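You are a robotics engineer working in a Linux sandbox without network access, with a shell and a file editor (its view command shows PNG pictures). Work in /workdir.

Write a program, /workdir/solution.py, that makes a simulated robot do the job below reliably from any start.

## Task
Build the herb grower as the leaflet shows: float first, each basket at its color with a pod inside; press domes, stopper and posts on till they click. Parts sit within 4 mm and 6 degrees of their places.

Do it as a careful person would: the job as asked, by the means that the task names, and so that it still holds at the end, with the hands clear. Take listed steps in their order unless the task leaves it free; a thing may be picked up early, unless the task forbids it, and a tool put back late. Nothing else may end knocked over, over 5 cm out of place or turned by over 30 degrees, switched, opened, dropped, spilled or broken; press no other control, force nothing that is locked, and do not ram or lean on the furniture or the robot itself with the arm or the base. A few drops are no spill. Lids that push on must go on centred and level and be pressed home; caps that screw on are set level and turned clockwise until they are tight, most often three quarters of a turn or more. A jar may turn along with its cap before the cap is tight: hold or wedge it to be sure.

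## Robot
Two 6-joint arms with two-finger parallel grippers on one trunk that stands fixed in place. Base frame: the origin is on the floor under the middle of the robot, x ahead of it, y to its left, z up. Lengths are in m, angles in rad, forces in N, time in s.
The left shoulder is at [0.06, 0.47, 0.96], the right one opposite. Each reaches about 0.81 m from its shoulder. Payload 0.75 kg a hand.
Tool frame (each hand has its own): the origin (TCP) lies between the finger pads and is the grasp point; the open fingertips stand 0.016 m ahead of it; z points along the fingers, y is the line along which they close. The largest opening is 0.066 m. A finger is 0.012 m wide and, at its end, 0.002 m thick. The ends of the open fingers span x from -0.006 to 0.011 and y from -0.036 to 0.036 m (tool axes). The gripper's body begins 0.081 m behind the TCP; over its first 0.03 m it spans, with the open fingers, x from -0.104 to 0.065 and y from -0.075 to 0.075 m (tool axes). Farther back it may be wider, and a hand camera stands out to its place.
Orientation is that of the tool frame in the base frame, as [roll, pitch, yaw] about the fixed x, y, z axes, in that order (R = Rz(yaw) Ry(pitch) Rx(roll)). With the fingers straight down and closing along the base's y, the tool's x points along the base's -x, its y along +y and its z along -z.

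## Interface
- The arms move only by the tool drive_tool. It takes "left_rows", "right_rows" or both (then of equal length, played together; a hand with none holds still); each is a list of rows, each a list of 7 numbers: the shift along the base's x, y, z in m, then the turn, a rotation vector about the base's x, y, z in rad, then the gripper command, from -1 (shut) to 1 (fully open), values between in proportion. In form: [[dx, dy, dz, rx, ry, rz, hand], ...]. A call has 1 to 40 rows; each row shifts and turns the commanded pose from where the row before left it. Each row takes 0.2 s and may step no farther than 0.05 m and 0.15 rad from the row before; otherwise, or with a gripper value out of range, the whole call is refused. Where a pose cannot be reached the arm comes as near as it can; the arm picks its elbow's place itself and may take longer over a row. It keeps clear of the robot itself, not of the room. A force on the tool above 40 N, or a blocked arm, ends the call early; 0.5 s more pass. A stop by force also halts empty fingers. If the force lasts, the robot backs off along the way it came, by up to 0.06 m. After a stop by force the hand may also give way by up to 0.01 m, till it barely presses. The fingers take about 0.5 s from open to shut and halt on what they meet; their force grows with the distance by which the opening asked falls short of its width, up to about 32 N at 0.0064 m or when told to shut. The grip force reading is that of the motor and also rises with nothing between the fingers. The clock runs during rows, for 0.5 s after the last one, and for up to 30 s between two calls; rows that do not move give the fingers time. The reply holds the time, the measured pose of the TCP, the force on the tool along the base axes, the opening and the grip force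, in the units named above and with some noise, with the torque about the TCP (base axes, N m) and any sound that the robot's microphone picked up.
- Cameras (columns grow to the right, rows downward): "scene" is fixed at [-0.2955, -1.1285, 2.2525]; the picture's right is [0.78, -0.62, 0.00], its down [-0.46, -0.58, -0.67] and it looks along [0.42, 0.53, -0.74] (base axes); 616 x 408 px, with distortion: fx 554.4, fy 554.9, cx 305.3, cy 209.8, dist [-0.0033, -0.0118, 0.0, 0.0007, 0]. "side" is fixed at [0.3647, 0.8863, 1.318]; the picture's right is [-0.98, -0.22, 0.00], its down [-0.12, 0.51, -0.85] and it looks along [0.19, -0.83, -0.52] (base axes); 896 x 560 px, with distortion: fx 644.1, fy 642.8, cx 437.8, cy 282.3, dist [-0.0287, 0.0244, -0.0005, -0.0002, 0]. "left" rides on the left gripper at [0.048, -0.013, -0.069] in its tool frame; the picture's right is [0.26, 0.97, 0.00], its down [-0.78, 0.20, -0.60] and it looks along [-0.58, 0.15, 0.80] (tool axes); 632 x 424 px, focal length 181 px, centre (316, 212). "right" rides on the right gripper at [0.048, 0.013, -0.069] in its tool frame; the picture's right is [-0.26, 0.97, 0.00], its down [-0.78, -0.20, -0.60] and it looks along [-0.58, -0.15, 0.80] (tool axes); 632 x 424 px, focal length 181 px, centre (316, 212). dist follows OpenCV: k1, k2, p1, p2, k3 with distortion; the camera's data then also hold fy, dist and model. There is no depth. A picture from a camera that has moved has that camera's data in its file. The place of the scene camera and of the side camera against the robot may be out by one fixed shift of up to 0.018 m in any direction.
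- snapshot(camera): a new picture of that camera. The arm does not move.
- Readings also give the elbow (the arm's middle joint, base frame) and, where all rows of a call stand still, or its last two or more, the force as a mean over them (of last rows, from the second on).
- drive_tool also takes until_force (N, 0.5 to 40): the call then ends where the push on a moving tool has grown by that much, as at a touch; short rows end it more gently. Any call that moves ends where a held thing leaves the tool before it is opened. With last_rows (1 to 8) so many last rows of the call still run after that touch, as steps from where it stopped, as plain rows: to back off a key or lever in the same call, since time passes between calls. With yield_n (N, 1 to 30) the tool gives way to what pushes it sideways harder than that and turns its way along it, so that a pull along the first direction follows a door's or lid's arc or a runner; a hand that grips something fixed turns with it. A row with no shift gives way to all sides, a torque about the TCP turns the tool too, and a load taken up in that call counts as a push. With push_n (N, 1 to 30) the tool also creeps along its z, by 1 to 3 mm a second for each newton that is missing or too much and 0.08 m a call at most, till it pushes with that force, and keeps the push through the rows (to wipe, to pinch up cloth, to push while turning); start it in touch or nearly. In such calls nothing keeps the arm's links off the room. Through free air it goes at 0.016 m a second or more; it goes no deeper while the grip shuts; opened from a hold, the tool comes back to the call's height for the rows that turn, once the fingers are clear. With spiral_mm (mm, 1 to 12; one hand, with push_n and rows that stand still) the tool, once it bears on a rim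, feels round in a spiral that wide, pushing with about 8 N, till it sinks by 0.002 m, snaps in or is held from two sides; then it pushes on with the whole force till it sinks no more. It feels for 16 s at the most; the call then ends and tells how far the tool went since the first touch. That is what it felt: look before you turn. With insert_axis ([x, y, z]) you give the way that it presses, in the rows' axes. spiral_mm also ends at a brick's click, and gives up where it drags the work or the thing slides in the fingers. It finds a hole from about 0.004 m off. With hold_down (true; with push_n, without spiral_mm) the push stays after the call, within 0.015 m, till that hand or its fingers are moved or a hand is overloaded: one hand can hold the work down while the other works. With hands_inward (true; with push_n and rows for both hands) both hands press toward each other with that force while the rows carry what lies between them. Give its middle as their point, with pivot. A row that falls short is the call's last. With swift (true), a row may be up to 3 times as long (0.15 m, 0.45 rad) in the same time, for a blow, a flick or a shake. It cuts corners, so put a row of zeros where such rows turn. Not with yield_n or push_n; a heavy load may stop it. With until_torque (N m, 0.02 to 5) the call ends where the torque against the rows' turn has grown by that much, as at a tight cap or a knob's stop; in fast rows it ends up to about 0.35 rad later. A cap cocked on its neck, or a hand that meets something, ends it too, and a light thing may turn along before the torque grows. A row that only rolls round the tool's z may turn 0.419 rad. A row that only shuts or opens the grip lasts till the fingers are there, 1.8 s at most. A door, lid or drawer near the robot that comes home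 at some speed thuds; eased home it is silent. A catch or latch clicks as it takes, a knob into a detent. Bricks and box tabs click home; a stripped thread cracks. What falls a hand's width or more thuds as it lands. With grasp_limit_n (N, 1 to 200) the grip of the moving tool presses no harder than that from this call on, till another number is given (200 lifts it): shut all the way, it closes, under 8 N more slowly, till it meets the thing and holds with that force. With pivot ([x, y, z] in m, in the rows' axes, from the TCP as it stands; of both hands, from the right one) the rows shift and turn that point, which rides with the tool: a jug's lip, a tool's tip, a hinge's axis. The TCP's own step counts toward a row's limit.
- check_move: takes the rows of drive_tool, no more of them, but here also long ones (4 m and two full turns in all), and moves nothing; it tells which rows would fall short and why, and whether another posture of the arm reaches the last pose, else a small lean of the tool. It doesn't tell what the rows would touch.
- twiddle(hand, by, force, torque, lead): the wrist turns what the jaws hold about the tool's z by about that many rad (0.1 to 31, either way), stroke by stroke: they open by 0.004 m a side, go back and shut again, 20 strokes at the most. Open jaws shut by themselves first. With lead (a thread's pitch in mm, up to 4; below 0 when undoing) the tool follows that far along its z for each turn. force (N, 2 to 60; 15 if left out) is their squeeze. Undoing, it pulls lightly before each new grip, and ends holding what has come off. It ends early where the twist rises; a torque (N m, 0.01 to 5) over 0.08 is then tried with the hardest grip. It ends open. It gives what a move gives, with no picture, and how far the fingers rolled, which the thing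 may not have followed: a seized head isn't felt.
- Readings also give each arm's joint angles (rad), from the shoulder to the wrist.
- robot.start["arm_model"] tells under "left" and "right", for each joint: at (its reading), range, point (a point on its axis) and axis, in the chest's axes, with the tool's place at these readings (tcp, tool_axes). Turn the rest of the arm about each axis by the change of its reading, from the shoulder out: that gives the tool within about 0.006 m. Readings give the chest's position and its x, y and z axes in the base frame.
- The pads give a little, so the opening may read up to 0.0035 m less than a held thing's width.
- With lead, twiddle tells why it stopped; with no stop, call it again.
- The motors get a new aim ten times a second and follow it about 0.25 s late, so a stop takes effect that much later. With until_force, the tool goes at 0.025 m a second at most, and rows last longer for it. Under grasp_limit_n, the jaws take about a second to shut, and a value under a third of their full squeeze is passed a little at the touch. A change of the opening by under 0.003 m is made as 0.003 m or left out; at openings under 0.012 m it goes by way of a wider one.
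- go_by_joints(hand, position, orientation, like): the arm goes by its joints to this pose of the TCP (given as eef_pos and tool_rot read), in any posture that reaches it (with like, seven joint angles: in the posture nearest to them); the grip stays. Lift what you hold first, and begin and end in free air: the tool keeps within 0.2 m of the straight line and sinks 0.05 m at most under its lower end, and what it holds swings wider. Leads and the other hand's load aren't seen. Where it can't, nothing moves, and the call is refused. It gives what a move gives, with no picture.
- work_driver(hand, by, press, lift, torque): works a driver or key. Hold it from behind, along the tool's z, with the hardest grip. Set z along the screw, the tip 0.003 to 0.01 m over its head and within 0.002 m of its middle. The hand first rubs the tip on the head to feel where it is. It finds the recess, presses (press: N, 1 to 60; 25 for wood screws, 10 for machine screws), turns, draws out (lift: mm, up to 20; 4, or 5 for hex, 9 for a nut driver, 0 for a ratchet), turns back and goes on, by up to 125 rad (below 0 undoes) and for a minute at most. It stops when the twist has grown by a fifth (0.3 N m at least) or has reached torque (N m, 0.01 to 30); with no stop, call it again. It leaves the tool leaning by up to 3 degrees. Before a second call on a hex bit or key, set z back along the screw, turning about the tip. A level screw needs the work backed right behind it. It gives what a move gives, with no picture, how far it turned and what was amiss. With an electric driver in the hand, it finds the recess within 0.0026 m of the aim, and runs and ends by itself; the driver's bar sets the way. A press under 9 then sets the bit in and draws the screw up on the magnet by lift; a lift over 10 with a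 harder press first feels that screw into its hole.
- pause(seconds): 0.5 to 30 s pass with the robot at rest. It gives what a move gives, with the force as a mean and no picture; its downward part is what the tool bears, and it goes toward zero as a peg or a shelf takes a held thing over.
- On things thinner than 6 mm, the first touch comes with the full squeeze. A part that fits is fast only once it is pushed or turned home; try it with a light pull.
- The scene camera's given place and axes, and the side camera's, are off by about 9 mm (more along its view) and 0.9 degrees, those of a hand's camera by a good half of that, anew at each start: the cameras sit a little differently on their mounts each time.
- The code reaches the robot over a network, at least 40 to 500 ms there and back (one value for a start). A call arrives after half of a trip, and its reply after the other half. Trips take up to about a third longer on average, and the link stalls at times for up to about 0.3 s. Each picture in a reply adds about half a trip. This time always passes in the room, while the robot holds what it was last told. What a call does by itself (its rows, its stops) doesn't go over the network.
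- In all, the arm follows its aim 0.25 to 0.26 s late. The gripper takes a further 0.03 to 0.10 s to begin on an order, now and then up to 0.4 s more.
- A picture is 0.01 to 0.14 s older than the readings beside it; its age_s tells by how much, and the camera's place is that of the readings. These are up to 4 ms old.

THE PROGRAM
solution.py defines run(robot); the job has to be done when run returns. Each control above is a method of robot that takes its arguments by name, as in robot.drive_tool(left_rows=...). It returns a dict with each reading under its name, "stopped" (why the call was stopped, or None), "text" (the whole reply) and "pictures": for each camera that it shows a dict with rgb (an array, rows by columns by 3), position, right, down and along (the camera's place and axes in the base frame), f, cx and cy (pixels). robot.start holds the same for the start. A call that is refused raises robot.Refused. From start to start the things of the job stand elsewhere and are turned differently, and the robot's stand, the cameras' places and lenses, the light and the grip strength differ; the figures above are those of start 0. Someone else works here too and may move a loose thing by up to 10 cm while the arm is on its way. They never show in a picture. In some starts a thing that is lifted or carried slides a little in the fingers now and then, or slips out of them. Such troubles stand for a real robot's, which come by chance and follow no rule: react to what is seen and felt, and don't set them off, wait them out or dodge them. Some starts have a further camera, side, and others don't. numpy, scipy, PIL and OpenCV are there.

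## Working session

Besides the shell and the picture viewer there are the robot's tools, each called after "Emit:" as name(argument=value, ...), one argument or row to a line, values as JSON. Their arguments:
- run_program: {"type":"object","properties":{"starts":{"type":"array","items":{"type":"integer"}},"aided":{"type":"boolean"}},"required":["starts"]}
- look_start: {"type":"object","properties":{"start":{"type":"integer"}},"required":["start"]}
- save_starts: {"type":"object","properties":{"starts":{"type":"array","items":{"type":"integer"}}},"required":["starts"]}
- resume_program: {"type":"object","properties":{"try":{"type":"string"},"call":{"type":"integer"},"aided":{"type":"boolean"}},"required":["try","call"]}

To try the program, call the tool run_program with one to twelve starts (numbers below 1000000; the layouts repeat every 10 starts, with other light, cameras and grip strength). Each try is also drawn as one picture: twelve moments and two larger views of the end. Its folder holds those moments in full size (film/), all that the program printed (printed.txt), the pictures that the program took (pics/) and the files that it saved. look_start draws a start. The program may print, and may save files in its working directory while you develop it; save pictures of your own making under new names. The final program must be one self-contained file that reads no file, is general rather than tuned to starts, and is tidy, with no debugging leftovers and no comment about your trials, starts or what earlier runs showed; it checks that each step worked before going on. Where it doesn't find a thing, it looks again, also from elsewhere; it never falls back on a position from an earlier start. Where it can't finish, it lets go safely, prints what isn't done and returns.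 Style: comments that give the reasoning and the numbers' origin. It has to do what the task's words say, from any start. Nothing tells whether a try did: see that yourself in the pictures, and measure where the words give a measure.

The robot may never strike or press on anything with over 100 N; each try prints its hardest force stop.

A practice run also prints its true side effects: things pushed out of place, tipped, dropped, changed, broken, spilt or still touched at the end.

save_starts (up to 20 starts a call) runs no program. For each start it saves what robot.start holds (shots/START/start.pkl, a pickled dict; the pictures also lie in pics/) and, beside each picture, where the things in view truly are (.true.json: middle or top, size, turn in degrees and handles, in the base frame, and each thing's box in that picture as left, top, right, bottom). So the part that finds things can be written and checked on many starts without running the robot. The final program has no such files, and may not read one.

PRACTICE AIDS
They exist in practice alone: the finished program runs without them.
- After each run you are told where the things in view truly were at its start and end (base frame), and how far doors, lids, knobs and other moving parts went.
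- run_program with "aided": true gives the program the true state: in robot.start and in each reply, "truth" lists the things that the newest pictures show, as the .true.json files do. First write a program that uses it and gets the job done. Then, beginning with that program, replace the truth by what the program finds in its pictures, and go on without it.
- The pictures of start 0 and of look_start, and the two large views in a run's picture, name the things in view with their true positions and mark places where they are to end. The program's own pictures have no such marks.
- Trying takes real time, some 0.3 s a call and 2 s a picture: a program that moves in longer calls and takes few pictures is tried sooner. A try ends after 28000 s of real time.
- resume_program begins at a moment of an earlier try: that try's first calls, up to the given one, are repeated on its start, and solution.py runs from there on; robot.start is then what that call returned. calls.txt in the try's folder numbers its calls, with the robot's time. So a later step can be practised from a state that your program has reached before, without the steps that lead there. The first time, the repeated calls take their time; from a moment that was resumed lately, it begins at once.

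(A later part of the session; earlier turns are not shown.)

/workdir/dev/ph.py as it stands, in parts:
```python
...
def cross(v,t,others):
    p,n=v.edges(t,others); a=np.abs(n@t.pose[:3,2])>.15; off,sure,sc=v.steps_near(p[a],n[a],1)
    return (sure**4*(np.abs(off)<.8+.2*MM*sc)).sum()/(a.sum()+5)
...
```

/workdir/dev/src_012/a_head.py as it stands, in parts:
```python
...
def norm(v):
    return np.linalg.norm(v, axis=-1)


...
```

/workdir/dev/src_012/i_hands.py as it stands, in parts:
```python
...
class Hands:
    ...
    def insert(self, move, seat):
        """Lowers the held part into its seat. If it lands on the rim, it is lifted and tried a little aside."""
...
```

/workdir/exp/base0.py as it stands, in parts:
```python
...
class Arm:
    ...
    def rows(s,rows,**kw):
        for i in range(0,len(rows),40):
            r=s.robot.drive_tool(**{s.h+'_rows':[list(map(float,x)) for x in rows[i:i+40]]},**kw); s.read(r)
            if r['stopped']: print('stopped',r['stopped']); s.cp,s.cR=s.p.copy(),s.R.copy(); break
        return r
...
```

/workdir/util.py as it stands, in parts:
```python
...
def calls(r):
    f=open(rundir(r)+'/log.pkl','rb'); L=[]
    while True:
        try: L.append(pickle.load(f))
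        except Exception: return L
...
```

```bash
cd /workdir && python dev/tr.py 012_start70 1790 2145 purple deck 'above|short|pushed|press|TROUBLE|in hand|confirm|seated|locate|!|shut|picked' | cut -c1-190
```

```text
1794 confirm dome 0.74 1 [0.5 0.1 0. ] [ 0.   0.  -0.5]   TRUE [-47. -13.  -6.] tilt 0 at [450. 120. 801.]
1802 shut dome 40.8 41.0 9.3 [-1.1  0.2 -0.1 -2.9  4.4  8.1]   TRUE [-47. -13.  -6.] tilt 0 at [450. 120. 801.]
1805 in hand dome 0 0.69 0.29 first 0.69 0.29 [-0.1 -0.1 -0.3] [-0.8  0.1  0.2] w 40.8   TRUE [-47. -13.  -6.] tilt 0 at [450. 120. 801.]
1805 picked dome askew False False -0.2 0.69   TRUE [-47. -13.  -6.] tilt 0 at [450. 120. 801.]
1820 in hand dome 0 0.75 0.82 first 0.75 0.82 [-0.2 -0.2 -0.3] [-0.8 -0.1 -0.1] w 40.8   TRUE [-47. -13.  -6.] tilt 0 at [450. 120. 801.]
1834 confirm dome 0.73 1 [ 0.1 -1.2  0.1] [-0.  -0.  -0.7]   TRUE [-47. -13.  -6.] tilt 0 at [450. 120. 801.]
1851 locate dome 0.84 0.84 lean 0.9 [428.4 -20.5 755.6] [ 0.5  1.7 -1.1]   TRUE [-47. -13.  -6.] tilt 0 at [450. 120. 801.]
1851 confirm stopper 0.92 0.88 [ 0.1 -0.1 -0.2] [ 0.   0.  -0.2]   TRUE [-47. -13.  -6.] tilt 0 at [450. 120. 801.]
1857 confirm dome 0.76 1 [-0.1 -0.6  0. ] [0. 0. 0.]   TRUE [-47. -13.  -6.] tilt 0 at [450. 120. 801.]
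1866 shut dome 40.8 41.0 10.0 [-0.3 -0.4 -1.2 -0.8 -0.3 -2.5]   TRUE [-47. -13.  -6.] tilt 0 at [450. 120. 801.]
1868 in hand dome 0 0.6 0.46 first 0.6 0.46 [0.8 0.5 0.3] [ 0.9  0.4 -0.2] w 40.8   TRUE [-47. -13.  -6.] tilt 0 at [450. 120. 801.]
1868 picked dome askew False False -0.2 0.6   TRUE [-47. -13.  -6.] tilt 0 at [450. 120. 801.]
1880 in hand dome 0 0.69 0.34 first 0.69 0.34 [1.2 0.1 1. ] [1.6 0.5 0.1] w 40.8   TRUE [-47. -13.  -6.] tilt 0 at [450. 120. 801.]
1880 confirm deck 0.91 1 [-0.4 -0.3  0.9] [-0.  0. -0.]   TRUE [-47. -13.  -6.] tilt 0 at [450. 120. 801.]
1880 confirm purple basket 0.93 0.69 [0.6 0.1 0. ] [-0. -0. -2.]   TRUE [-47. -13.  -6.] tilt 0 at [450. 120. 801.]
1888 above (0, 0) [-0.1  0.1 17.5 -1.2 -4.3 -1.7] tilt 10.55   TRUE [-47. -13.  -6.] tilt 0 at [450. 120. 801.]
1893 press 4.5 [-0.2 -0.3 -1.3 -1.4  1.4  0.3] [2.2, -2.3, 12.7] 40.8   TRUE [-47. -14.  -6.] tilt 0 at [450. 119. 801.]
1895 short 1.9 [-0.1 -1.7  1.9 -7.6 -0.7 -2.8]   TRUE [-47. -14.  -5.] tilt 0 at [450. 119. 802.]
1904 confirm deck 0.92 1 [ 0.5 -0.   0.2] [0. 0. 0.]   TRUE [-47. -14.  -6.] tilt 0 at [450. 119. 801.]
1910 pushed dome [ 1.1 -0.3  7.2 -2.4 -1.7  1.2]   TRUE [-47. -14.  -6.] tilt 0 at [450. 119. 801.]
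1912 TROUBLE the dome does not click   TRUE [-47. -14.  -6.] tilt 0 at [450. 119. 801.]
1922 confirm deck 0.97 1 [ 0.3  0.5 -1.1] [-0.  0. -0.]   TRUE [-47. -14.  -6.] tilt 0 at [450. 119. 801.]
1922 locate dome 0.85 0.45 lean 13.05 [455.  119.8 832.1] [ 0.6  0.  -3.1]   TRUE [-47. -14.  -6.] tilt 0 at [450. 119. 801.]
1922 seated? dome [ 0.3 -0.5 -2. ] 13.05 [-9.1 -0.8]   TRUE [-47. -14.  -6.] tilt 0 at [450. 119. 801.]
1927 confirm dome 0.66 1 [ 0.4 -0.1 -0. ] [ 0.6  2.3 -0.7]   TRUE [-47. -14.  -6.] tilt 0 at [450. 119. 801.]
1939 shut dome 41.3 41.0 9.9 [-1.3 -1.2 -0.4 -0.4  1.3 -0.7]   TRUE [-47. -13.  -6.] tilt 1 at [450. 119. 801.]
1942 in hand dome 20 0.71 0.3 first 0.51 0.42 [3.  0.3 9.2] [ 0.3 37.3 -0.3] w 40.8   TRUE [-46. -14.  53.] tilt 2 at [451. 118. 860.]
1942 picked dome askew True True -0.2 0.71   TRUE [-46. -14.  53.] tilt 2 at [451. 118. 860.]
1950 in hand dome 0 0.72 0.29 first 0.72 0.29 [-0.1  0.5 -0.3] [ 0.7  0.3 -0.7] w 40.6   TRUE [-74.  61. -36.] tilt 24 at [423. 193. 771.]
1955    ! 754 stopped in row 7 (left hand): the force on the tool passed its limit at 41 N (the readings are from after the s   TRUE [-71.  58. -36.] tilt 26 at [426. 190. 771.]
1961 confirm dome 0.56 1 [ 0.9 -1.6  0.2] [ 0.  -0.   0.5]   TRUE [-71.  64. -50.] tilt 77 at [426. 196. 757.]
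1971 locate dome 0.6 0.33 lean 28.08 [425.6 232.8 765.5] [-6.3 38.2  8.7]   TRUE [-71.  64. -50.] tilt 77 at [426. 196. 757.]
1985 confirm dome 0.49 1 [-0.   0.1 -0. ] [ 0.6 -0.5  0.5]   TRUE [-71.  64. -50.] tilt 77 at [426. 196. 757.]
1985 TROUBLE the dome is not where it was   TRUE [-71.  64. -50.] tilt 77 at [426. 196. 757.]
1994 locate dome 0.62 0.44 lean 30.7 [424.6 230.8 766.9] [-1.  -2.2  1.4]   TRUE [-71.  64. -50.] tilt 77 at [426. 196. 757.]
1998 confirm dome 0.48 1 [ 0.8 -0.3  0.1] [-1.   2.3 -0.9]   TRUE [-71.  64. -50.] tilt 77 at [426. 196. 757.]
2007 TROUBLE the fingers did not close well on the dome   TRUE [-65.  64. -49.] tilt 77 at [432. 196. 758.]
2018 locate dome 0.62 0.39 lean 3.92 [438.7 222.4 764. ] [13.3 -8.2 -2.9]   TRUE [-65.  64. -49.] tilt 77 at [432. 196. 758.]
2024 confirm dome 0.52 1 [-0.5  1.5 -0.1] [0.  0.  0.2]   TRUE [-65.  64. -49.] tilt 77 at [432. 196. 758.]
2031 shut dome 39.5 41.0 9.3 [-0.2  0.2  0.2  0.  -3.7 -1.9]   TRUE [-64.  65. -49.] tilt 77 at [433. 197. 758.]
2034 in hand dome 0 0.51 0.61 first 0.51 0.61 [0.9 0.2 0.9] [0.7 0.2 0.1] w 39.5   TRUE [-63.  65.   5.] tilt 74 at [434. 197. 812.]
2034 picked dome askew False False -1.5 0.51   TRUE [-63.  65.   5.] tilt 74 at [434. 197. 812.]
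2042 in hand dome 0 0.57 0.61 first 0.57 0.61 [1.2 0.6 0.9] [ 0.8 -0.1 -0. ] w 39.4   TRUE [-94.  28.  52.] tilt 74 at [403. 160. 859.]
2042 confirm deck 0.94 1 [ 0.4 -0.6  0.1] [ 0.  -0.   0.3]   TRUE [-94.  28.  52.] tilt 74 at [403. 160. 859.]
2042 confirm purple basket 0.39 0.0 [-0.2  0.6 -0. ] [0.  0.  0.5]   TRUE [-94.  28.  52.] tilt 74 at [403. 160. 859.]
2049 above (0, 0) [-0.2 -0.2 17.5  1.2 -1.2  2.1] tilt 0.8   TRUE [-74.  -7.  38.] tilt 73 at [423. 125. 845.]
2055 press 4.5 [ 0.3  0.4 -1.5  0.6  3.4 -3.3] [-4.2, 3.0, 11.3] 38.4   TRUE [-71.  -8.  22.] tilt 84 at [425. 125. 829.]
2057 short -6.73 [ 2.1 -1.2 -6.8 -8.7 -4.7 -8. ]   TRUE [-71.  -8.  22.] tilt 84 at [425. 125. 829.]
2065 confirm deck 0.94 1 [-0.2  0.1  0.1] [-0.   0.   0.3]   TRUE [-71.  -8.  21.] tilt 84 at [425. 125. 828.]
2073 press 6 [ 0.1 -0.3 -0.   0.7  0.7 -1. ] [0.0, -0.8, 17.6] 0.0   TRUE [-70.  -9.  22.] tilt 84 at [426. 124. 829.]
2074 press 11 [ 0.   0.1 -0.1 -1.4 -0.1  0.3] [-10.5, 9.4, 20.4] 0.0   TRUE [-71.  -9.  22.] tilt 84 at [425. 124. 829.]
2076 press 16 [ 0.3 -0.2 -0.3 -1.4 -0.1 -1.7] [3.7, -3.2, 31.5] 0.0   TRUE [-70.  -9.  22.] tilt 84 at [426. 124. 829.]
2078 press 21 [ 0.1  0.4 -0.3 -0.7  0.6 -1.7] [-12.6, 11.5, 33.2] 0.0   TRUE [-71.  -8.  21.] tilt 84 at [425. 125. 828.]
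2079    ! 809 stopped in row 3 (left hand): the force on the tool passed its limit at 42 N (the readings are from after the s   TRUE [-71.  -9.  22.] tilt 84 at [425. 124. 829.]
2079 press 26 [-0.4  0.1  0.3  0.6  2.1 -1.7] [-7.2, 5.1, -1.1] 0.0   TRUE [-71.  -9.  22.] tilt 84 at [425. 124. 829.]
2081 pushed dome [ 0.6 -2.3  2.5 -5.9 -1.3  1.7]   TRUE [-71.  -9.  22.] tilt 84 at [425. 124. 829.]
2083 TROUBLE the dome does not click   TRUE [-71.  -8.  22.] tilt 84 at [425. 125. 829.]
2090 confirm deck 0.93 1 [-0.2  0.1 -0.2] [-0.   0.  -0.1]   TRUE [-71.  -8.  22.] tilt 84 at [425. 125. 829.]
2090 locate dome 0.59 0.44 lean 3.92 [454.3 117.3 832.4] [-0.8 -1.9 -1.9]   TRUE [-71.  -8.  22.] tilt 84 at [425. 125. 829.]
2090 seated? dome [-0.6 -2.1 -1.8] 0.0 [0. 0.]   TRUE [-71.  -8.  22.] tilt 84 at [425. 125. 829.]
2095 confirm deck 0.93 1 [-0.1 -0.3 -0.6] [-0.   0.   0.1]   TRUE [-71.  -8.  22.] tilt 84 at [425. 125. 829.]
2103 press 6 [-0.3  0.1 -0.2 -0.7 -0.7  2. ] [1.6, -1.5, 15.5] 0.0   TRUE [-71.  -9.  22.] tilt 84 at [425. 124. 829.]
2104 press 11 [-0.1 -0.1 -0.1 -1.4  1.3  4.6] [-13.9, 11.2, 19.0] 0.0   TRUE [-71.  -9.  22.] tilt 84 at [425. 124. 829.]
2106 press 16 [ 0.1  0.  -0.2 -1.4  1.3  4.6] [4.5, -3.0, 31.6] 0.0   TRUE [-71.  -9.  22.] tilt 84 at [425. 124. 829.]
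2107    ! 824 stopped in row 3 (left hand): the force on the tool passed its limit at 40 N (the readings are from after the s   TRUE [-71.  -9.  22.] tilt 84 at [425. 124. 829.]
2107 press 21 [-0.5  0.2 -0.   1.2  4.3  4.5] [-6.0, 5.3, -2.2] 0.0   TRUE [-71.  -9.  22.] tilt 84 at [425. 124. 829.]
2109 pushed dome [ 0.2 -1.2  5.  -7.9 -4.9  6.7]   TRUE [-71.  -8.  22.] tilt 84 at [425. 125. 829.]
2111 TROUBLE the dome does not click   TRUE [-71.  -8.  22.] tilt 84 at [425. 125. 829.]
2121 confirm deck 0.96 1 [-0.   0.4  0.7] [-0.  0.  0.]   TRUE [-71.  -8.  22.] tilt 84 at [425. 125. 829.]
2121 locate dome 0.68 0.34 lean 6.28 [457.3 115.2 830.4] [ 3.1 -1.8 -1.4]   TRUE [-71.  -8.  22.] tilt 84 at [425. 125. 829.]
2121 seated? dome [ 2.5 -4.1 -3.8] 6.28 [-2.5 -3.7]   TRUE [-71.  -8.  22.] tilt 84 at [425. 125. 829.]
2127 confirm deck 0.95 1 [-0.2 -0.2  0.3] [-0. -0. -0.]   TRUE [-71.  -8.  22.] tilt 84 at [425. 125. 829.]
2135 press 6 [-0.5  0.2 -0.2 -0.6 -0.7  3.1] [6.5, -4.5, 17.0] 0.0   TRUE [-71.  -9.  22.] tilt 84 at [425. 124. 829.]
2136 press 11 [-0.4  0.1 -0.2  0.   0.   1.1] [-11.8, 11.2, 18.3] 0.0   TRUE [-71.  -8.  22.] tilt 84 at [425. 124. 829.]
2138 press 16 [-0.2 -0.  -0.2  6.4 -2.8 -2.9] [-11.5, 10.3, 26.2] 0.0   TRUE [-71.  -8.  22.] tilt 84 at [425. 124. 829.]
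2140 press 21 [-0.1  0.3 -0.3  9.2 -2.6 -6.5] [0.6, -2.2, 36.4] 0.0   TRUE [-72.  -8.  22.] tilt 84 at [425. 124. 829.]
2141    ! 840 stopped in row 3 (left hand): the force on the tool passed its limit at 42 N (the readings are from after the s   TRUE [-72.  -8.  22.] tilt 84 at [425. 124. 829.]
2141 press 26 [ -1.1   0.6  -0.3  13.3  -2.3 -13.3] [-6.0, 5.3, -1.0] 0.0   TRUE [-72.  -8.  22.] tilt 84 at [425. 124. 829.]
2143 pushed dome [  0.2  -0.6   6.2   5.7 -10.1 -15. ]   TRUE [-72.  -7.  21.] tilt 84 at [425. 125. 828.]
```

```bash
cd /workdir && cat > dev/cl.py <<'E'
# cl.py RUN t0 t1 name.. : each call with truth of things
import sys; sys.path.insert(0,'/workdir'); import util, numpy as np
np.set_printoptions(precision=1,suppress=True,linewidth=220)
L=util.calls('/workdir/runs/'+sys.argv[1]); t0,t1=map(float,sys.argv[2:4]); t=0
for i,(nm,kw,rep) in enumerate(L):
    t=rep.get('time_s',t)
    if t0<=t<=t1:
        h='left' if 'left_rows' in kw or kw.get('camera')=='left' else 'right'; rows=kw.get(h+'_rows',[])
        s=f"{i} {t:.1f} {nm[:5]} {h[0]} n{len(rows)} g{rows[-1][6] if rows else 0:.2f}"
        if h+'_eef_pos' in rep: s+=f" p{np.array(rep[h+'_eef_pos'])*1000} w{rep[h+'_grip_width']*1000:.1f} F{np.array(rep[h+'_wrist_force'])}"
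        for n in sys.argv[4:]:
            n,_,k=n.partition('#'); c=[x for x in rep.get('truth') or [] if n in x['name']]
            if c: c=c[int(k or 0)] if len(c)>int(k or 0) else c[-1]; s+=f" | {np.round(np.array(c['centre'])*1000,1)} t{c['tilt']}"
        print(s)
E
python dev/cl.py 012_start72 1178 1200 purple pod#1; ls runs/012_start72/film | head -20
```

```text
525 1178.7 drive r n2 g-1.00 p[491.7  74.  884.1] w23.9 F[-16.2 -20.   -1.1] | [495.  77. 801.] t0 | [495.  77. 860.] t1
526 1180.5 drive r n5 g-1.00 p[490.3  74.  871.9] w23.9 F[1.5 2.1 4.4] | [495.  77. 801.] t0 | [494.  77. 848.] t1
527 1183.0 drive r n9 g-1.00 p[491.1  75.3 843.6] w23.9 F[7.2 9.6 5. ] | [494.  77. 801.] t0 | [495.  78. 820.] t1
528 1184.5 drive r n4 g-1.00 p[490.9  75.4 843.3] w23.9 F[-2.6 -3.5 -2.3] | [494.  77. 801.] t0 | [495.  78. 820.] t1
529 1190.8 drive r n4 g0.08 p[491.1  76.  844.2] w24.8 F[-1.2 -2.3 -0.7] | [495.  77. 802.] t0 | [494.  77. 801.] t0
530 1193.1 drive r n8 g0.08 p[491.7  75.8 899.5] w24.8 F[ 1.5  1.1 -7.2] | [494.  77. 857.] t0 | [493.  77. 856.] t0
531 1195.3 drive r n7 g0.08 p[479.9  51.7 908.8] w25.1 F[18.8 22.7 -1.5] | [478.  50. 866.] t6 | [477.  50. 864.] t6
532 1195.3 snaps r n0 g0.00 | [478.  50. 866.] t6 | [477.  50. 865.] t6
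533 1198.8 drive r n12 g0.08 p[437.6  72.3 906. ] w35.7 F[ -5.  -10.8   1.1] | [-121.  725.   23.] t87 | [232. 183.  94.] t145
534 1198.8 snaps r n0 g0.00 | [-219.  804.   44.] t11 | [132. 215.  30.] t176
00_0s.png
01_57s.png
02_151s.png
03_241s.png
04_376s.png
05_584s.png
06_812s.png
07_1059s.png
08_1309s.png
09_1622s.png
10_2001s.png
11_2439s.png
```

```bash
cd /workdir && python dev/tr.py 012_start70 1880 1945 dome purple 'lower|above|short|pushed|press|shut|in hand|locate' '(0.45,0.12)' | cut -c1-190; echo; python dev/tr.py 012_start73 1990 2145 dome red 'lower|above|short|pushed|press|shut|in hand|locate|seated|confirm red' '(0.453,0.127)' | cut -c1-190
```

```text
1880 in hand dome 0 0.69 0.34 first 0.69 0.34 [1.2 0.1 1. ] [1.6 0.5 0.1] w 40.8   TRUE [10. 16. 66.] tilt 1 at [460. 136. 867.]
1888 above (0, 0) [-0.1  0.1 17.5 -1.2 -4.3 -1.7] tilt 10.55   TRUE [ 0. -1. 53.] tilt 2 at [450. 119. 854.]
1890 lower 6.0 7.78 [ 0.2 -0.4  7.8 -4.6 -3.9 -2.1] [-4.2, 3.9, 5.5]   TRUE [ 0. -2. 43.] tilt 3 at [450. 118. 844.]
1892 lower -3.0 2.79 [ 0.3 -1.2  2.8 -4.9 -3.3 -4.1] [2.3, -3.2, 11.6]   TRUE [-1. -3. 40.] tilt 11 at [449. 116. 841.]
1893 press 4.5 [-0.2 -0.3 -1.3 -1.4  1.4  0.3] [2.2, -2.3, 12.7] 40.8   TRUE [-1. -3. 40.] tilt 11 at [449. 116. 841.]
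1895 short 1.9 [-0.1 -1.7  1.9 -7.6 -0.7 -2.8]   TRUE [-1. -3. 40.] tilt 11 at [449. 116. 842.]
1909 lower 3.0 7.26 [ 1.1 -0.3  7.3  0.2  1.3  1.1] [7.1, -6.5, 12.9]   TRUE [ 0. -3. 40.] tilt 12 at [450. 116. 841.]
1910 lower 3.0 7.18 [ 1.1 -0.3  7.2 -2.4 -1.7  1.2] [4.7, -3.1, 12.4]   TRUE [ 0. -3. 40.] tilt 12 at [450. 116. 841.]
1910 pushed dome [ 1.1 -0.3  7.2 -2.4 -1.7  1.2]   TRUE [ 0. -3. 40.] tilt 12 at [450. 116. 841.]
1922 locate dome 0.85 0.45 lean 13.05 [455.  119.8 832.1] [ 0.6  0.  -3.1]   TRUE [ 0. -3. 40.] tilt 12 at [450. 116. 841.]
1939 shut dome 41.3 41.0 9.9 [-1.3 -1.2 -0.4 -0.4  1.3 -0.7]   TRUE [ 0. -3. 41.] tilt 12 at [450. 116. 842.]
1942 in hand dome 20 0.71 0.3 first 0.51 0.42 [3.  0.3 9.2] [ 0.3 37.3 -0.3] w 40.8   TRUE [-1. -4. 42.] tilt 14 at [450. 114. 902.]

1990 lower -2.5 2.14 [ 0.9  1.9  2.1  8.5 -5.5  2.1] [-2.0, -0.5, 10.0]   TRUE [40. 34. 33.] tilt 0 at [492. 161. 834.]
2015 locate dome 0.73 0.62 lean 7.29 [381.9  26.9 757. ] [ 2.9 -1.7  1.9]   TRUE [40. 34. 33.] tilt 0 at [492. 161. 834.]
2032 shut dome 40.6 41.0 10.5 [ 2.7  0.9 -0.9  1.3  0.7 14.9]   TRUE [40. 33. 33.] tilt 0 at [492. 161. 834.]
2034 in hand dome 0 0.61 0.65 first 0.61 0.65 [ 0.3 -0.1  0.4] [ 0.8 -0.  -0.1] w 40.6   TRUE [40. 33. 33.] tilt 0 at [492. 161. 834.]
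2040 in hand dome 0 0.71 0.29 first 0.71 0.29 [-0.1  0.5 -0.3] [ 0.3 -0.1 -0.3] w 40.3   TRUE [-35.  18.  67.] tilt 9 at [417. 146. 868.]
2040 confirm red basket 0.93 0.81 [-0.4 -0.6 -0. ] [-0.  -0.  -1.4]   TRUE [-35.  18.  67.] tilt 9 at [417. 146. 868.]
2047 above (0, 0) [-0.9 -1.4 18.1 -1.9  3.  -8.2] tilt 0.31   TRUE [-1. -5. 51.] tilt 9 at [451. 123. 852.]
2049 lower 6.0 7.75 [ 0.9 -1.   7.7  1.2 -3.6 -1.4] [-0.8, -1.0, 7.2]   TRUE [-1. -4. 41.] tilt 12 at [453. 123. 842.]
2050 lower -3.0 3.39 [ 1.2 -1.9  3.4 -8.4 -4.6 -3.9] [1.8, -2.3, 12.1]   TRUE [-1. -4. 39.] tilt 13 at [453. 123. 840.]
2052 press 4.5 [-0.1  0.1  0.   0.  -0.   0. ] [1.3, -1.7, 14.7] 40.3   TRUE [-1. -4. 39.] tilt 13 at [453. 123. 840.]
2054 short 3.39 [ 1.1 -1.8  3.4 -8.4 -4.6 -1.9]   TRUE [-1. -4. 40.] tilt 13 at [453. 123. 841.]
2066 lower 3.0 5.8 [ 1.2 -1.1  5.8 -7.9 -7.3  1. ] [-0.5, -1.1, 8.6]   TRUE [ 0. -4. 39.] tilt 13 at [454. 123. 840.]
2067 lower -3.0 5.64 [  3.4  -0.8   5.6 -15.8 -16.4   7. ] [6.1, -4.3, 16.3]   TRUE [ 1. -4. 39.] tilt 14 at [455. 123. 840.]
2069 press 6 [ 0.8  0.1 -0.2 -3.9 -4.5  3. ] [-2.6, 2.7, 15.2] 0.7   TRUE [ 2. -4. 38.] tilt 14 at [456. 123. 839.]
2071 press 11 [ 1.7  0.5 -0.3  1.  -8.8  8. ] [-8.8, 7.8, 17.3] 0.7   TRUE [ 2. -3. 38.] tilt 14 at [456. 124. 839.]
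2072 press 16 [ 2.   0.7 -0.3  0.1 -4.  10.1] [-6.2, 6.0, 24.3] 0.7   TRUE [ 2. -3. 38.] tilt 14 at [456. 124. 839.]
2074 press 21 [ 2.   0.9 -0.6  1.4 -2.5 10.1] [6.4, -4.8, 37.2] 0.3   TRUE [ 2. -3. 38.] tilt 14 at [456. 124. 839.]
2076 press 26 [ 2.9  2.2 -0.5  1.3 -2.5 14.1] [1.9, -2.3, 1.9] 0.7   TRUE [ 3. -3. 38.] tilt 14 at [457. 124. 839.]
2077 pushed dome [  6.2   1.3   5.2 -15.7 -20.5  21.1]   TRUE [ 3. -3. 38.] tilt 14 at [457. 124. 839.]
2087 locate dome 0.76 0.41 lean 4.69 [456.8 127.  834.9] [ 2.7  0.6 -0.2]   TRUE [ 2. -2. 38.] tilt 14 at [456. 125. 839.]
2087 seated? dome [3.  0.5 0.1] 0.0 [0. 0.]   TRUE [ 2. -2. 38.] tilt 14 at [456. 125. 839.]
2098 lower 3.0 5.21 [-0.1  0.7  5.2 -2.5 -4.1 -1. ] [-1.9, 2.1, 6.2]   TRUE [ 2. -3. 38.] tilt 14 at [456. 124. 839.]
2100 lower -3.0 5.23 [ 0.5  0.1  5.2 -6.4 -8.6  1. ] [0.0, 0.0, 13.9]   TRUE [ 3. -3. 38.] tilt 14 at [457. 124. 839.]
2101 press 6 [-0.2  0.2 -0.2 -0.   0.   1. ] [4.0, -3.3, 16.7] 0.0   TRUE [ 3. -3. 38.] tilt 14 at [457. 124. 839.]
2103 press 11 [-0.4  0.3 -0.2 -0.7 -0.7  2.9] [5.4, -4.4, 22.7] 0.0   TRUE [ 3. -3. 38.] tilt 14 at [457. 124. 839.]
2104 press 16 [-0.2  0.  -0.2 -2.  -2.3  3. ] [-14.4, 12.0, 24.1] 0.0   TRUE [ 3. -3. 38.] tilt 14 at [457. 124. 839.]
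2106 press 21 [-0.4  0.2 -0.3  1.3  1.5 -0. ] [-14.8, 13.2, 28.9] 0.0   TRUE [ 3. -3. 38.] tilt 14 at [457. 124. 839.]
2108 press 26 [-0.5  0.3 -0.2 -0.8  2.  -3.4] [1.3, -1.3, 2.6] 0.0   TRUE [ 3. -3. 38.] tilt 14 at [457. 124. 839.]
2109 pushed dome [-0.   0.4  5.2 -7.2 -6.6 -2.5]   TRUE [ 3. -3. 38.] tilt 14 at [457. 124. 839.]
2118 locate dome 0.78 0.42 lean 3.44 [458.4 126.9 835.2] [1.  0.1 0.5]   TRUE [ 2. -3. 38.] tilt 13 at [456. 124. 839.]
2118 seated? dome [4.4 0.5 0.6] 0.0 [0. 0.]   TRUE [ 2. -3. 38.] tilt 13 at [456. 124. 839.]
2128 lower 3.0 4.28 [-0.4  0.7  4.3 -2.1 -0.5  3.6] [0.6, 1.1, 6.9]   TRUE [ 2. -3. 38.] tilt 13 at [456. 124. 839.]
2130 lower -3.0 4.4 [ 0.3 -0.1  4.4 -5.3 -4.4 -1.4] [-1.4, 2.0, 14.3]   TRUE [ 3. -3. 38.] tilt 14 at [457. 124. 839.]
2131 press 6 [-0.3  0.2 -0.2 -0.6 -0.8 -1. ] [3.4, -4.1, 17.1] 0.0   TRUE [ 2. -3. 38.] tilt 14 at [456. 124. 839.]
2133 press 11 [-0.2 -0.  -0.2  5.  -1.6 -4.4] [-12.7, 10.9, 16.6] 0.0   TRUE [ 2. -3. 38.] tilt 13 at [456. 124. 839.]
2135 press 16 [-0.6  0.3 -0.3  5.6 -0.8 -4.4] [-5.7, 5.2, 26.0] 0.0   TRUE [ 2. -3. 38.] tilt 13 at [456. 124. 839.]
2136 press 21 [-0.5  0.1 -0.5  2.2 -1.9 -5.8] [0.0, -1.1, 37.4] 0.0   TRUE [ 2. -3. 38.] tilt 13 at [456. 124. 839.]
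2138 press 26 [-0.6 -0.  -0.3  2.1 -0.5 -3.6] [2.2, -1.3, 3.1] 0.0   TRUE [ 2. -3. 38.] tilt 13 at [456. 124. 839.]
2140 pushed dome [-0.2 -0.1  4.3 -3.2 -4.8 -5. ]   TRUE [ 3. -3. 38.] tilt 14 at [457. 124. 839.]
```

```bash
cd /workdir && cat > dev/dm.py <<'E'
# dome attempts: true offset at 'above' in tool axes, tilt, stalls, outcome
import sys,re,glob; sys.path.insert(0,'/workdir'); import util, numpy as np
from scipy.spatial.transform import Rotation as Ro
for run in sys.argv[1:]:
  for d in sorted(glob.glob(f'/workdir/runs/{run}_start*')):
    L=util.calls(d); T={}; t=0
    for nm,kw,rep in L:
        t=rep.get('time_s',t)
        if rep.get('truth') and nm=='drive_tool': T[round(t)]=(rep,'left' if 'left_rows' in kw else 'right')
    def rel(t,col,ax=True):
        if t not in T: return '?'
        rep,h=T[t]; tr=rep['truth']; B=[x for x in tr if col in x['name']]; A=[x for x in tr if 'dome' in x['name']]
        if not(A and B): return '?'
        a=min(A,key=lambda a:np.linalg.norm(np.subtract(a['centre'],B[0]['centre'])[:2])); v=np.subtract(a['centre'],B[0]['centre'])*1000
        y=Ro.from_euler('xyz',rep[h+'_tool_rot']).as_matrix()[:,1]; y[2]=0; y/=np.linalg.norm(y); x=np.cross(y,[0,0,-1])
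        return f"({v@x:.1f},{v@y:.1f},{v[2]-33:.0f},t{a['tilt']})" if ax else f"(z{v[2]-33:.0f},t{a['tilt']})"
    col=None; out=[]
    for l in open(d+'/out.txt'):
        if '=====' in l:
            if col and out: print(d[-2:],col[0],' '.join(out))
            col=l.split()[5] if 'dome on' in l else None; out=[]
        if not col: continue
        m=re.match(r'(\d+) +(above|short|lower|TROUBLE|pushed|press|!) ?(.*)',l)
        if not m: continue
        t=int(m[1]); w=m[3].split()
        if m[2]=='above': out.append(f"| T{float(w[-1]):.0f}{rel(t,col)}"); on=1; low=[]
        elif m[2]=='lower' and out and out[-1].startswith('|') and '>' not in out[-1]: out[-1]+=f" {float(w[1]):.0f}"
        elif m[2]=='short': out[-1]+=f" >{float(w[0]):.1f}{rel(t,col,0)}"
        elif m[2]=='press': f=w[0]
        elif m[2]=='pushed': out.append(f"poke{f} {float(m[3].split('[')[1].replace(']','').split()[2]):.0f}{rel(t,col,0)}"); f=''
        elif m[2]=='!' and 'snap' in l: out.append('SNAP') if out and '>' in out[-1] else out.__setitem__(-1,out[-1]+' S') if out else 0
E
python dev/dm.py 012
```

```text
64 g | T20(-0.3,-0.9,18,t1) 10 1 >1.5(z1,t0) SNAP poke11 -0(z-0,t0)
64 p | T10(-2.0,0.2,16,t1) 4 3 >2.8(z1,t0) SNAP poke6 2(z-0,t0)
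64 y | T10(0.6,-1.3,19,t1) 4 0 >-0.8(z1,t0) SNAP poke16 0(z-0,t0)
64 r | T11(-0.1,-1.4,15,t1) 13 6 1 >0.6(z1,t0) SNAP poke26 2(z-0,t0)
65 g | T10(-1.1,0.9,18,t5) 6 0 >-1.9(z1,t0) SNAP poke16 -1(z-0,t0)
65 p | T10(-0.0,1.0,18,t0) 4 1 >-0.4(z1,t0) SNAP poke11 1(z-0,t0)
65 y | T0(2.0,-0.4,18,t5) 10 9 4 >1.9(z7,t15) poke4.5 8(z7,t16) | T0(-0.2,-1.0,20,t0) 7 2 >0.5(z5,t7) SNAP poke11 1(z-0,t0)
65 r | T0(-1.2,-0.7,17,t1) 6 4 >3.4(z6,t15) poke4.5 8(z6,t15) | T2(0.0,0.0,18,t1) 6 2 >1.8(z1,t0) SNAP poke6 1(z-0,t0)
66 g | T10(-2.0,0.0,16,t0) 5 4 >0.8(z5,t9) SNAP poke6 1(z-0,t0)
66 p | T10(-1.0,0.0,18,t1) 7 4 >1.3(z6,t10) SNAP poke21 1(z-0,t0)
66 y | T1(-1.4,-2.8,15,t2) 6 4 >1.1(z4,t9) SNAP poke6 1(z-0,t0)
66 r | T0(0.0,1.4,18,t0) 9 4 >-0.8(z7,t12) poke4.5 7(z7,t11) | T1(-0.7,0.7,15,t1) 5 4 >0.9(z1,t0) SNAP poke6 -0(z-0,t0)
67 g | T2(-0.5,-0.9,17,t1) 5 1 >-1.7(z1,t1) SNAP poke11 -1(z-0,t0)
67 p | T1(0.4,-1.4,19,t1) 6 -1 >-0.7(z1,t0) SNAP poke6 -2(z-0,t0)
67 y | T2(-0.1,-2.2,20,t1) 10 10 >9.9(z12,t0) | T0(0.4,-1.4,18,t1) 7 0 >-1.0(z2,t0) SNAP poke11 -1(z-0,t0)
67 r | T10(0.0,0.0,17,t2) 6 2 >1.1(z2,t0) SNAP poke11 3(z-0,t0)
68 g | T19(1.4,0.1,18,t1) 6 1 S >-1.3(z-0,t0)
68 p | T30(-1.5,1.3,20,t0) 11 6 1 >1.5(z1,t1) SNAP poke6 1(z-0,t0)
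68 y | T0(-0.7,-0.7,17,t0) 6 -0 >-0.7(z2,t0) SNAP poke11 0(z-0,t0)
68 r | T1(0.0,0.0,17,t1) 7 1 >0.7(z1,t0) SNAP poke16 0(z-0,t0)
69 g | T20(0.0,0.0,15,t0) 6 3 >3.2(z2,t0) SNAP poke11 -1(z-0,t0)
69 p | T10(-0.5,0.9,17,t1) 4 1 >3.2(z3,t1) SNAP poke6 1(z-0,t0)
69 y | T10(-1.0,-0.0,18,t1) 11 10 >9.6(z10,t4) | T11(-1.0,-1.0,18,t4) 7 0 >-0.6(z1,t0) SNAP poke6 2(z-0,t0)
69 r | T10(-0.0,1.0,18,t2) 7 -0 >-1.4(z1,t1) SNAP poke16 1(z-0,t0)
70 g | T10(1.3,0.4,20,t1) 8 2 >0.5(z6,t16) poke26 6(z5,t13) | T1(-0.5,-0.9,17,t2) 5 1 >-1.1(z1,t0) SNAP poke6 -0(z-0,t0)
70 p | T11(0.9,-0.5,20,t2) 8 3 >1.9(z7,t11) poke4.5 7(z7,t12) | T1(34.7,-1.4,-24,t79) 4 -4 -5 >-6.7(z-30,t83) poke26 2(z-30,t88) poke21 5(z-30,t87) poke26 6(z-29,t88)
70 y | T10(0.0,0.0,19,t1) 7 -1 -2 >-1.6(z1,t1) SNAP poke6 -1(z-0,t0)
70 r | T11(1.0,-0.2,18,t3) 7 0 >-0.9(z1,t1) SNAP poke16 1(z-0,t0)
71 g | T1(-2.1,-1.9,18,t1) 10 8 4 >1.4(z7,t20) poke4.5 8(z7,t20) | T1(0.0,0.0,17,t1) 8 1 >0.0(z1,t0) SNAP poke11 -1(z-0,t0)
71 p | T39(-0.5,-0.9,18,t2) 7 2 >2.1(z1,t1) SNAP poke6 -3(z-0,t0)
71 y | T30(-0.7,-0.7,19,t2) 7 -1 >-1.1(z1,t2) SNAP poke6 -0(z-0,t0)
71 r | T30(-0.1,-1.4,18,t1) 8 0 >-0.2(z1,t1) SNAP poke11 1(z-0,t0)
73 g | T10(-3.0,0.5,21,t7) 6 1 >-0.3(z3,t6) SNAP poke6 5(z-0,t0)
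73 p | T10(-1.8,0.8,20,t7) 5 0 >1.9(z2,t0) SNAP poke6 -0(z-0,t1)
73 y | T1(2.1,0.6,20,t10) 6 3 >5.3(z9,t18) SNAP poke11 3(z-0,t0)
73 r | T0(5.1,-0.1,18,t9) 8 3 >3.4(z7,t13) poke26 5(z5,t14) poke26 5(z5,t14) poke26 4(z5,t14)
75 g | T10(-2.0,-0.1,18,t0) 6 1 >0.6(z1,t0) SNAP poke6 1(z-0,t1)
75 p | T10(0.0,0.0,18,t1) 5 2 >1.4(z1,t0) SNAP poke11 1(z-0,t0)
75 y | T0(-0.9,-1.1,20,t1) 6 0 >0.2(z1,t0) SNAP poke11 0(z-0,t0)
75 r | T0(-1.2,-0.8,17,t0) 6 1 >-1.6(z1,t0) SNAP poke6 1(z-0,t0)
```

```bash
cd /workdir && cat exp/rub.py | head -60; python dev/cl.py 012_start74 960 992 yellow | cut -c1-150; grep -n "improvise" runs/012_*/out.txt | cut -c1-120 | head -30
```

```text
ONLY=[0,1,6,7]
_ins=Hands.insert
def _trial(self, move, seat):
    arm, tool, views = move.arm, move.tool, []
    if not arm.held.shape.round and not getattr(arm.held,'tried',0):
        arm.held.tried=1; shape=arm.held.shape
        rng=np.random.default_rng(int(abs(arm.tcp[0])*1e7)); k0=rng.integers(4)
        for k in range(8):
            self.room.travel(arm, self.vantage(arm, tool, seat, views[-1:]))
            views.append(self.line_up(arm, seat))
            tool = aim(arm, seat.release, tool)
            a=rng.uniform(0,6.283); r=2.3 if shape is DECK else 3.2
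            target = nudged(tool, np.array([r*MM*np.cos(a), r*MM*np.sin(a),0,0,0,rng.normal()*.3*DEG]))
            above = shifted(target, (seat.depth + 6 * MM) * UP)
            self.room.travel(arm, above); arm.settle(above, within=0.7 * MM)
            goal=target@arm.hold; ends = np.array([[-1, 0, 0], [1, 0, 0]]) * shape.box[1, 0]
            short=lambda: (carry(arm.tool @ arm.hold, ends) - carry(goal, ends))[:, 2].max()
            first = seat.depth - 6 * MM
            heights = np.linspace(first, -3 * MM, int((first + 3 * MM) / (10 * MM)) + 2)
            self.sink(arm, target, [*heights, -6 * MM], short)
            m=(k+k0)%4
            say('T0', shape is DECK, m, short()*1000)
            if short()<20*MM:
                if m==3:
                    rep=arm.listen(arm.robot.drive_tool(**{arm.name+'_rows':[[0,0,0,0,0,0,arm.grip]]*2}, push_n=4, spiral_mm=5, insert_axis=[0,0,-1]))
                    arm.take_reading(rep); arm.lose_command()
                    say('T1', short()*1000)
                else:
                    for _ in range(2):
                        self.rub(arm, target, *(((3*MM,2.0,2.5),(4*MM,0.9,1.2),(4*MM,2.5,1.5)) if shape is DECK else ((5*MM,1.2,1.5),(6*MM,0.5,0.7),(5*MM,1.5,0.7)))[m])
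                        self.sink(arm, target, [-4*MM], short)
                        say('T1', short()*1000)
            self.rise(arm, max(5 * MM, above[2, 3] + 5 * MM - arm.tcp[2]))
            if m==3:
                arm.follow(arm.line(shifted(arm.tool,5*MM*UP)),pace=.004); arm.follow(arm.line(shifted(arm.tool,5*MM*UP)),pace=.004)
    return _ins(self, move, seat)
Hands.insert=_trial
419 962.2 drive l n20 g0.39 p[ 272.2  555.6 1079.1] w46.0 F[8.4 2.4 4.4] | [ 780. -282.  757.] t77
420 966.7 drive r n19 g0.39 p[ 730.7 -314.6  865.1] w46.0 F[-11.6  -2.4   3.3] | [ 780. -282.  757.] t77
421 966.7 snaps r n0 g0.00 | [ 780. -282.  757.] t77
422 970.0 drive r n12 g0.39 p[ 720.  -268.4  869. ] w46.0 F[-19.2  -9.6   2.1] | [ 780. -282.  757.] t77
423 970.0 snaps r n0 g0.00 | [ 780. -282.  757.] t77
424 975.8 drive r n11 g0.27 p[ 754.8 -274.9  822.1] w41.9 F[-21.3  -5.8   4.3] | [ 780. -282.  757.] t77
425 975.8 snaps r n0 g0.00 | [ 780. -282.  757.] t77
426 977.4 drive r n3 g0.27 p[ 756.6 -275.9  816. ] w41.9 F[-22.2  -6.7   3.7] | [ 780. -282.  757.] t77
427 978.4 drive r n2 g0.27 p[ 755.3 -275.5  814.5] w41.9 F[30.9  8.7 -8.1] | [ 780. -282.  757.] t77
428 980.5 drive r n7 g0.27 p[ 757.5 -273.3  768.3] w41.9 F[4.2 1.7 2.4] | [ 780. -281.  757.] t77
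429 981.6 drive r n2 g0.27 p[ 756.  -274.4  767.3] w41.9 F[30.9  8.7 -9.5] | [ 780. -281.  757.] t77
430 985.2 drive r n4 g-1.00 p[ 758.4 -271.   774.6] w0.0 F[17.1  4.8 -2.1] | [ 791. -281.  757.] t77
431 986.9 drive r n4 g0.27 p[ 758.1 -271.3  773.7] w41.6 F[-18.6  -5.8   1.9] | [ 791. -281.  757.] t77
432 989.2 drive r n8 g0.27 p[ 757.8 -272.1  825. ] w41.6 F[11.6  3.2 -7.3] | [ 791. -281.  757.] t77
runs/012_start64/out.txt:296:694 improvise yellow basket [10.  6. -5. 16. 16. 43. 52. 45.] 4.8
runs/012_start69/out.txt:274:719 improvise yellow basket [ 54.   5.  -3.  11.  -5.  50. -26.  66.] 5.1
runs/012_start70/out.txt:293:839 improvise yellow basket [24.  6. -5. 15. 20. 42. 46. 51.] 5.1
runs/012_start72/out.txt:761:1642 improvise pod [  6.  -0.  -0.  10. -47.  11.  64.  27.] 3.9
runs/012_start74/out.txt:407:970 improvise yellow basket [ 9.  6. -4. 16. 15. 43. 53. 42.] 3.5
runs/012_start74/out.txt:419:995 improvise yellow basket [ 24.   5.   2.  10.  -8.   2. -73.  36.] -inf
runs/012_start74/out.txt:420:995 improvise yellow basket [ 52.   6.   6.  12. -40.   5.  -1.  21.] -inf
runs/012_start74/out.txt:425:1002 improvise yellow basket [42.  1.  3. 12. 47.  3. 76. 48.] -inf
runs/012_start74/out.txt:426:1002 improvise yellow basket [ 46.   2.  -4.  11. -50.   4. -40.  27.] -inf
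runs/012_start74/out.txt:431:1009 improvise yellow basket [ 51.   3.  -3.  12.  40.  26. -71.  24.] -inf
runs/012_start74/out.txt:432:1009 improvise yellow basket [ 26.   5.   2.  11. -63.   3. -53.  66.] -inf
runs/012_start74/out.txt:437:1016 improvise yellow basket [40.  4.  0. 16. -8. 10.  3. 54.] -inf
runs/012_start74/out.txt:438:1016 improvise yellow basket [53.  5.  1. 13. 12.  6. 87. 63.] -inf
runs/012_start74/out.txt:443:1022 improvise yellow basket [  8.   1.  -4.  14.  -6.   9. -60.  30.] -inf
runs/012_start74/out.txt:444:1022 improvise yellow basket [ 28.   6.   1.  11. -13.  23.  17.  33.] -inf
runs/012_start74/out.txt:449:1028 improvise yellow basket [11.  4. -5. 13. 33. 50. 11. 36.] -inf
runs/012_start74/out.txt:450:1028 improvise yellow basket [ 52.   5.   3.  13. -80.  10.  44.  60.] -inf
runs/012_start74/out.txt:455:1035 improvise yellow basket [ 10.   1.  -2.  10.  27.  58. -88.  24.] -inf
runs/012_start74/out.txt:456:1035 improvise yellow basket [ 40.   3.  -4.  10.  -6.  27. -53.  51.] -inf
runs/012_start74/out.txt:461:1041 improvise yellow basket [  8.   0.   1.  12.  -3.  64. -30.  36.] -inf
runs/012_start74/out.txt:462:1041 improvise yellow basket [  8.   3.   1.  13. -98.  39.  67.  60.] -inf
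runs/012_start74/out.txt:467:1047 improvise yellow basket [ 27.   1.  -1.  10. -29.  19.  16.  30.] -inf
runs/012_start74/out.txt:468:1047 improvise yellow basket [ 10.   0.  -2.  11. -27.   5.  11.  24.] -inf
```

```bash
cd /workdir && wc -l src/*.py && cat build.sh && ls exp dev | head -80
```

```text
   107 src/a_head.py
   253 src/b_arm.py
    51 src/c_parts.py
   202 src/c_shape.py
   128 src/c_view.py
   127 src/d_calib.py
    25 src/dev_log.py
   228 src/e_find.py
    45 src/e_fit.py
   123 src/f_room.py
   222 src/g_plan.py
   231 src/h_eyes.py
   330 src/i_hands.py
   208 src/j_job.py
  2280 total
#!/bin/bash
# build.sh [extra exp files] : concatenates src/*.py into solution.py; FINAL=1 strips the dev parts
cd /workdir; : > solution.py
for n in a_head b_arm c_shape c_parts c_view d_calib e_fit e_find f_room g_plan h_eyes i_hands j_job; do cat src/$n.py >> solution.py; done
if [ -n "$FINAL" ]; then sed -i '/#dev$/d' solution.py; else cat src/dev_log.py >> solution.py; for n in "$@"; do cat exp/$n.py >> solution.py; done; fi
python -m py_compile solution.py && wc -l solution.py
dev:
ab.py
c1.py
c2.py
cal.pkl
cal1.py
cal2.py
cal3.py
cal4.py
cl.py
core.py
d1.py
d2.py
dim2.py
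dim3.py
dims.json
dims.py
dims2.py
dims3.py
dims_out.json
dims_poses.pkl
dk.py
dm.py
dm2.py
e1.py
e2.py
e3.py
e4.py
ed.py
f1.py
fake.py
fake2.py
hue2.py
ih.py
kin2.py
leaf.py
lg.py
lg2.py
lg3.py
lg4.py
m1.py
m2.py
map.py
mkset.py
mkset2.py
nv.py
o1.py
o2.py
o3.py
p1.py
p2.py
p3.py
p4.py
p5.py
p6.py
p7.py
p8.py
per.py
ph.py
ph2.py
ps.py
r1.py
r2.py
r3.py
r4.py
r5.py
rb.py
rect.py
s1.py
s57.py
s60.py
servo2.py
servo3.py
slip.py
src_008
src_009
src_010
src_011b
src_012
sv.py
```

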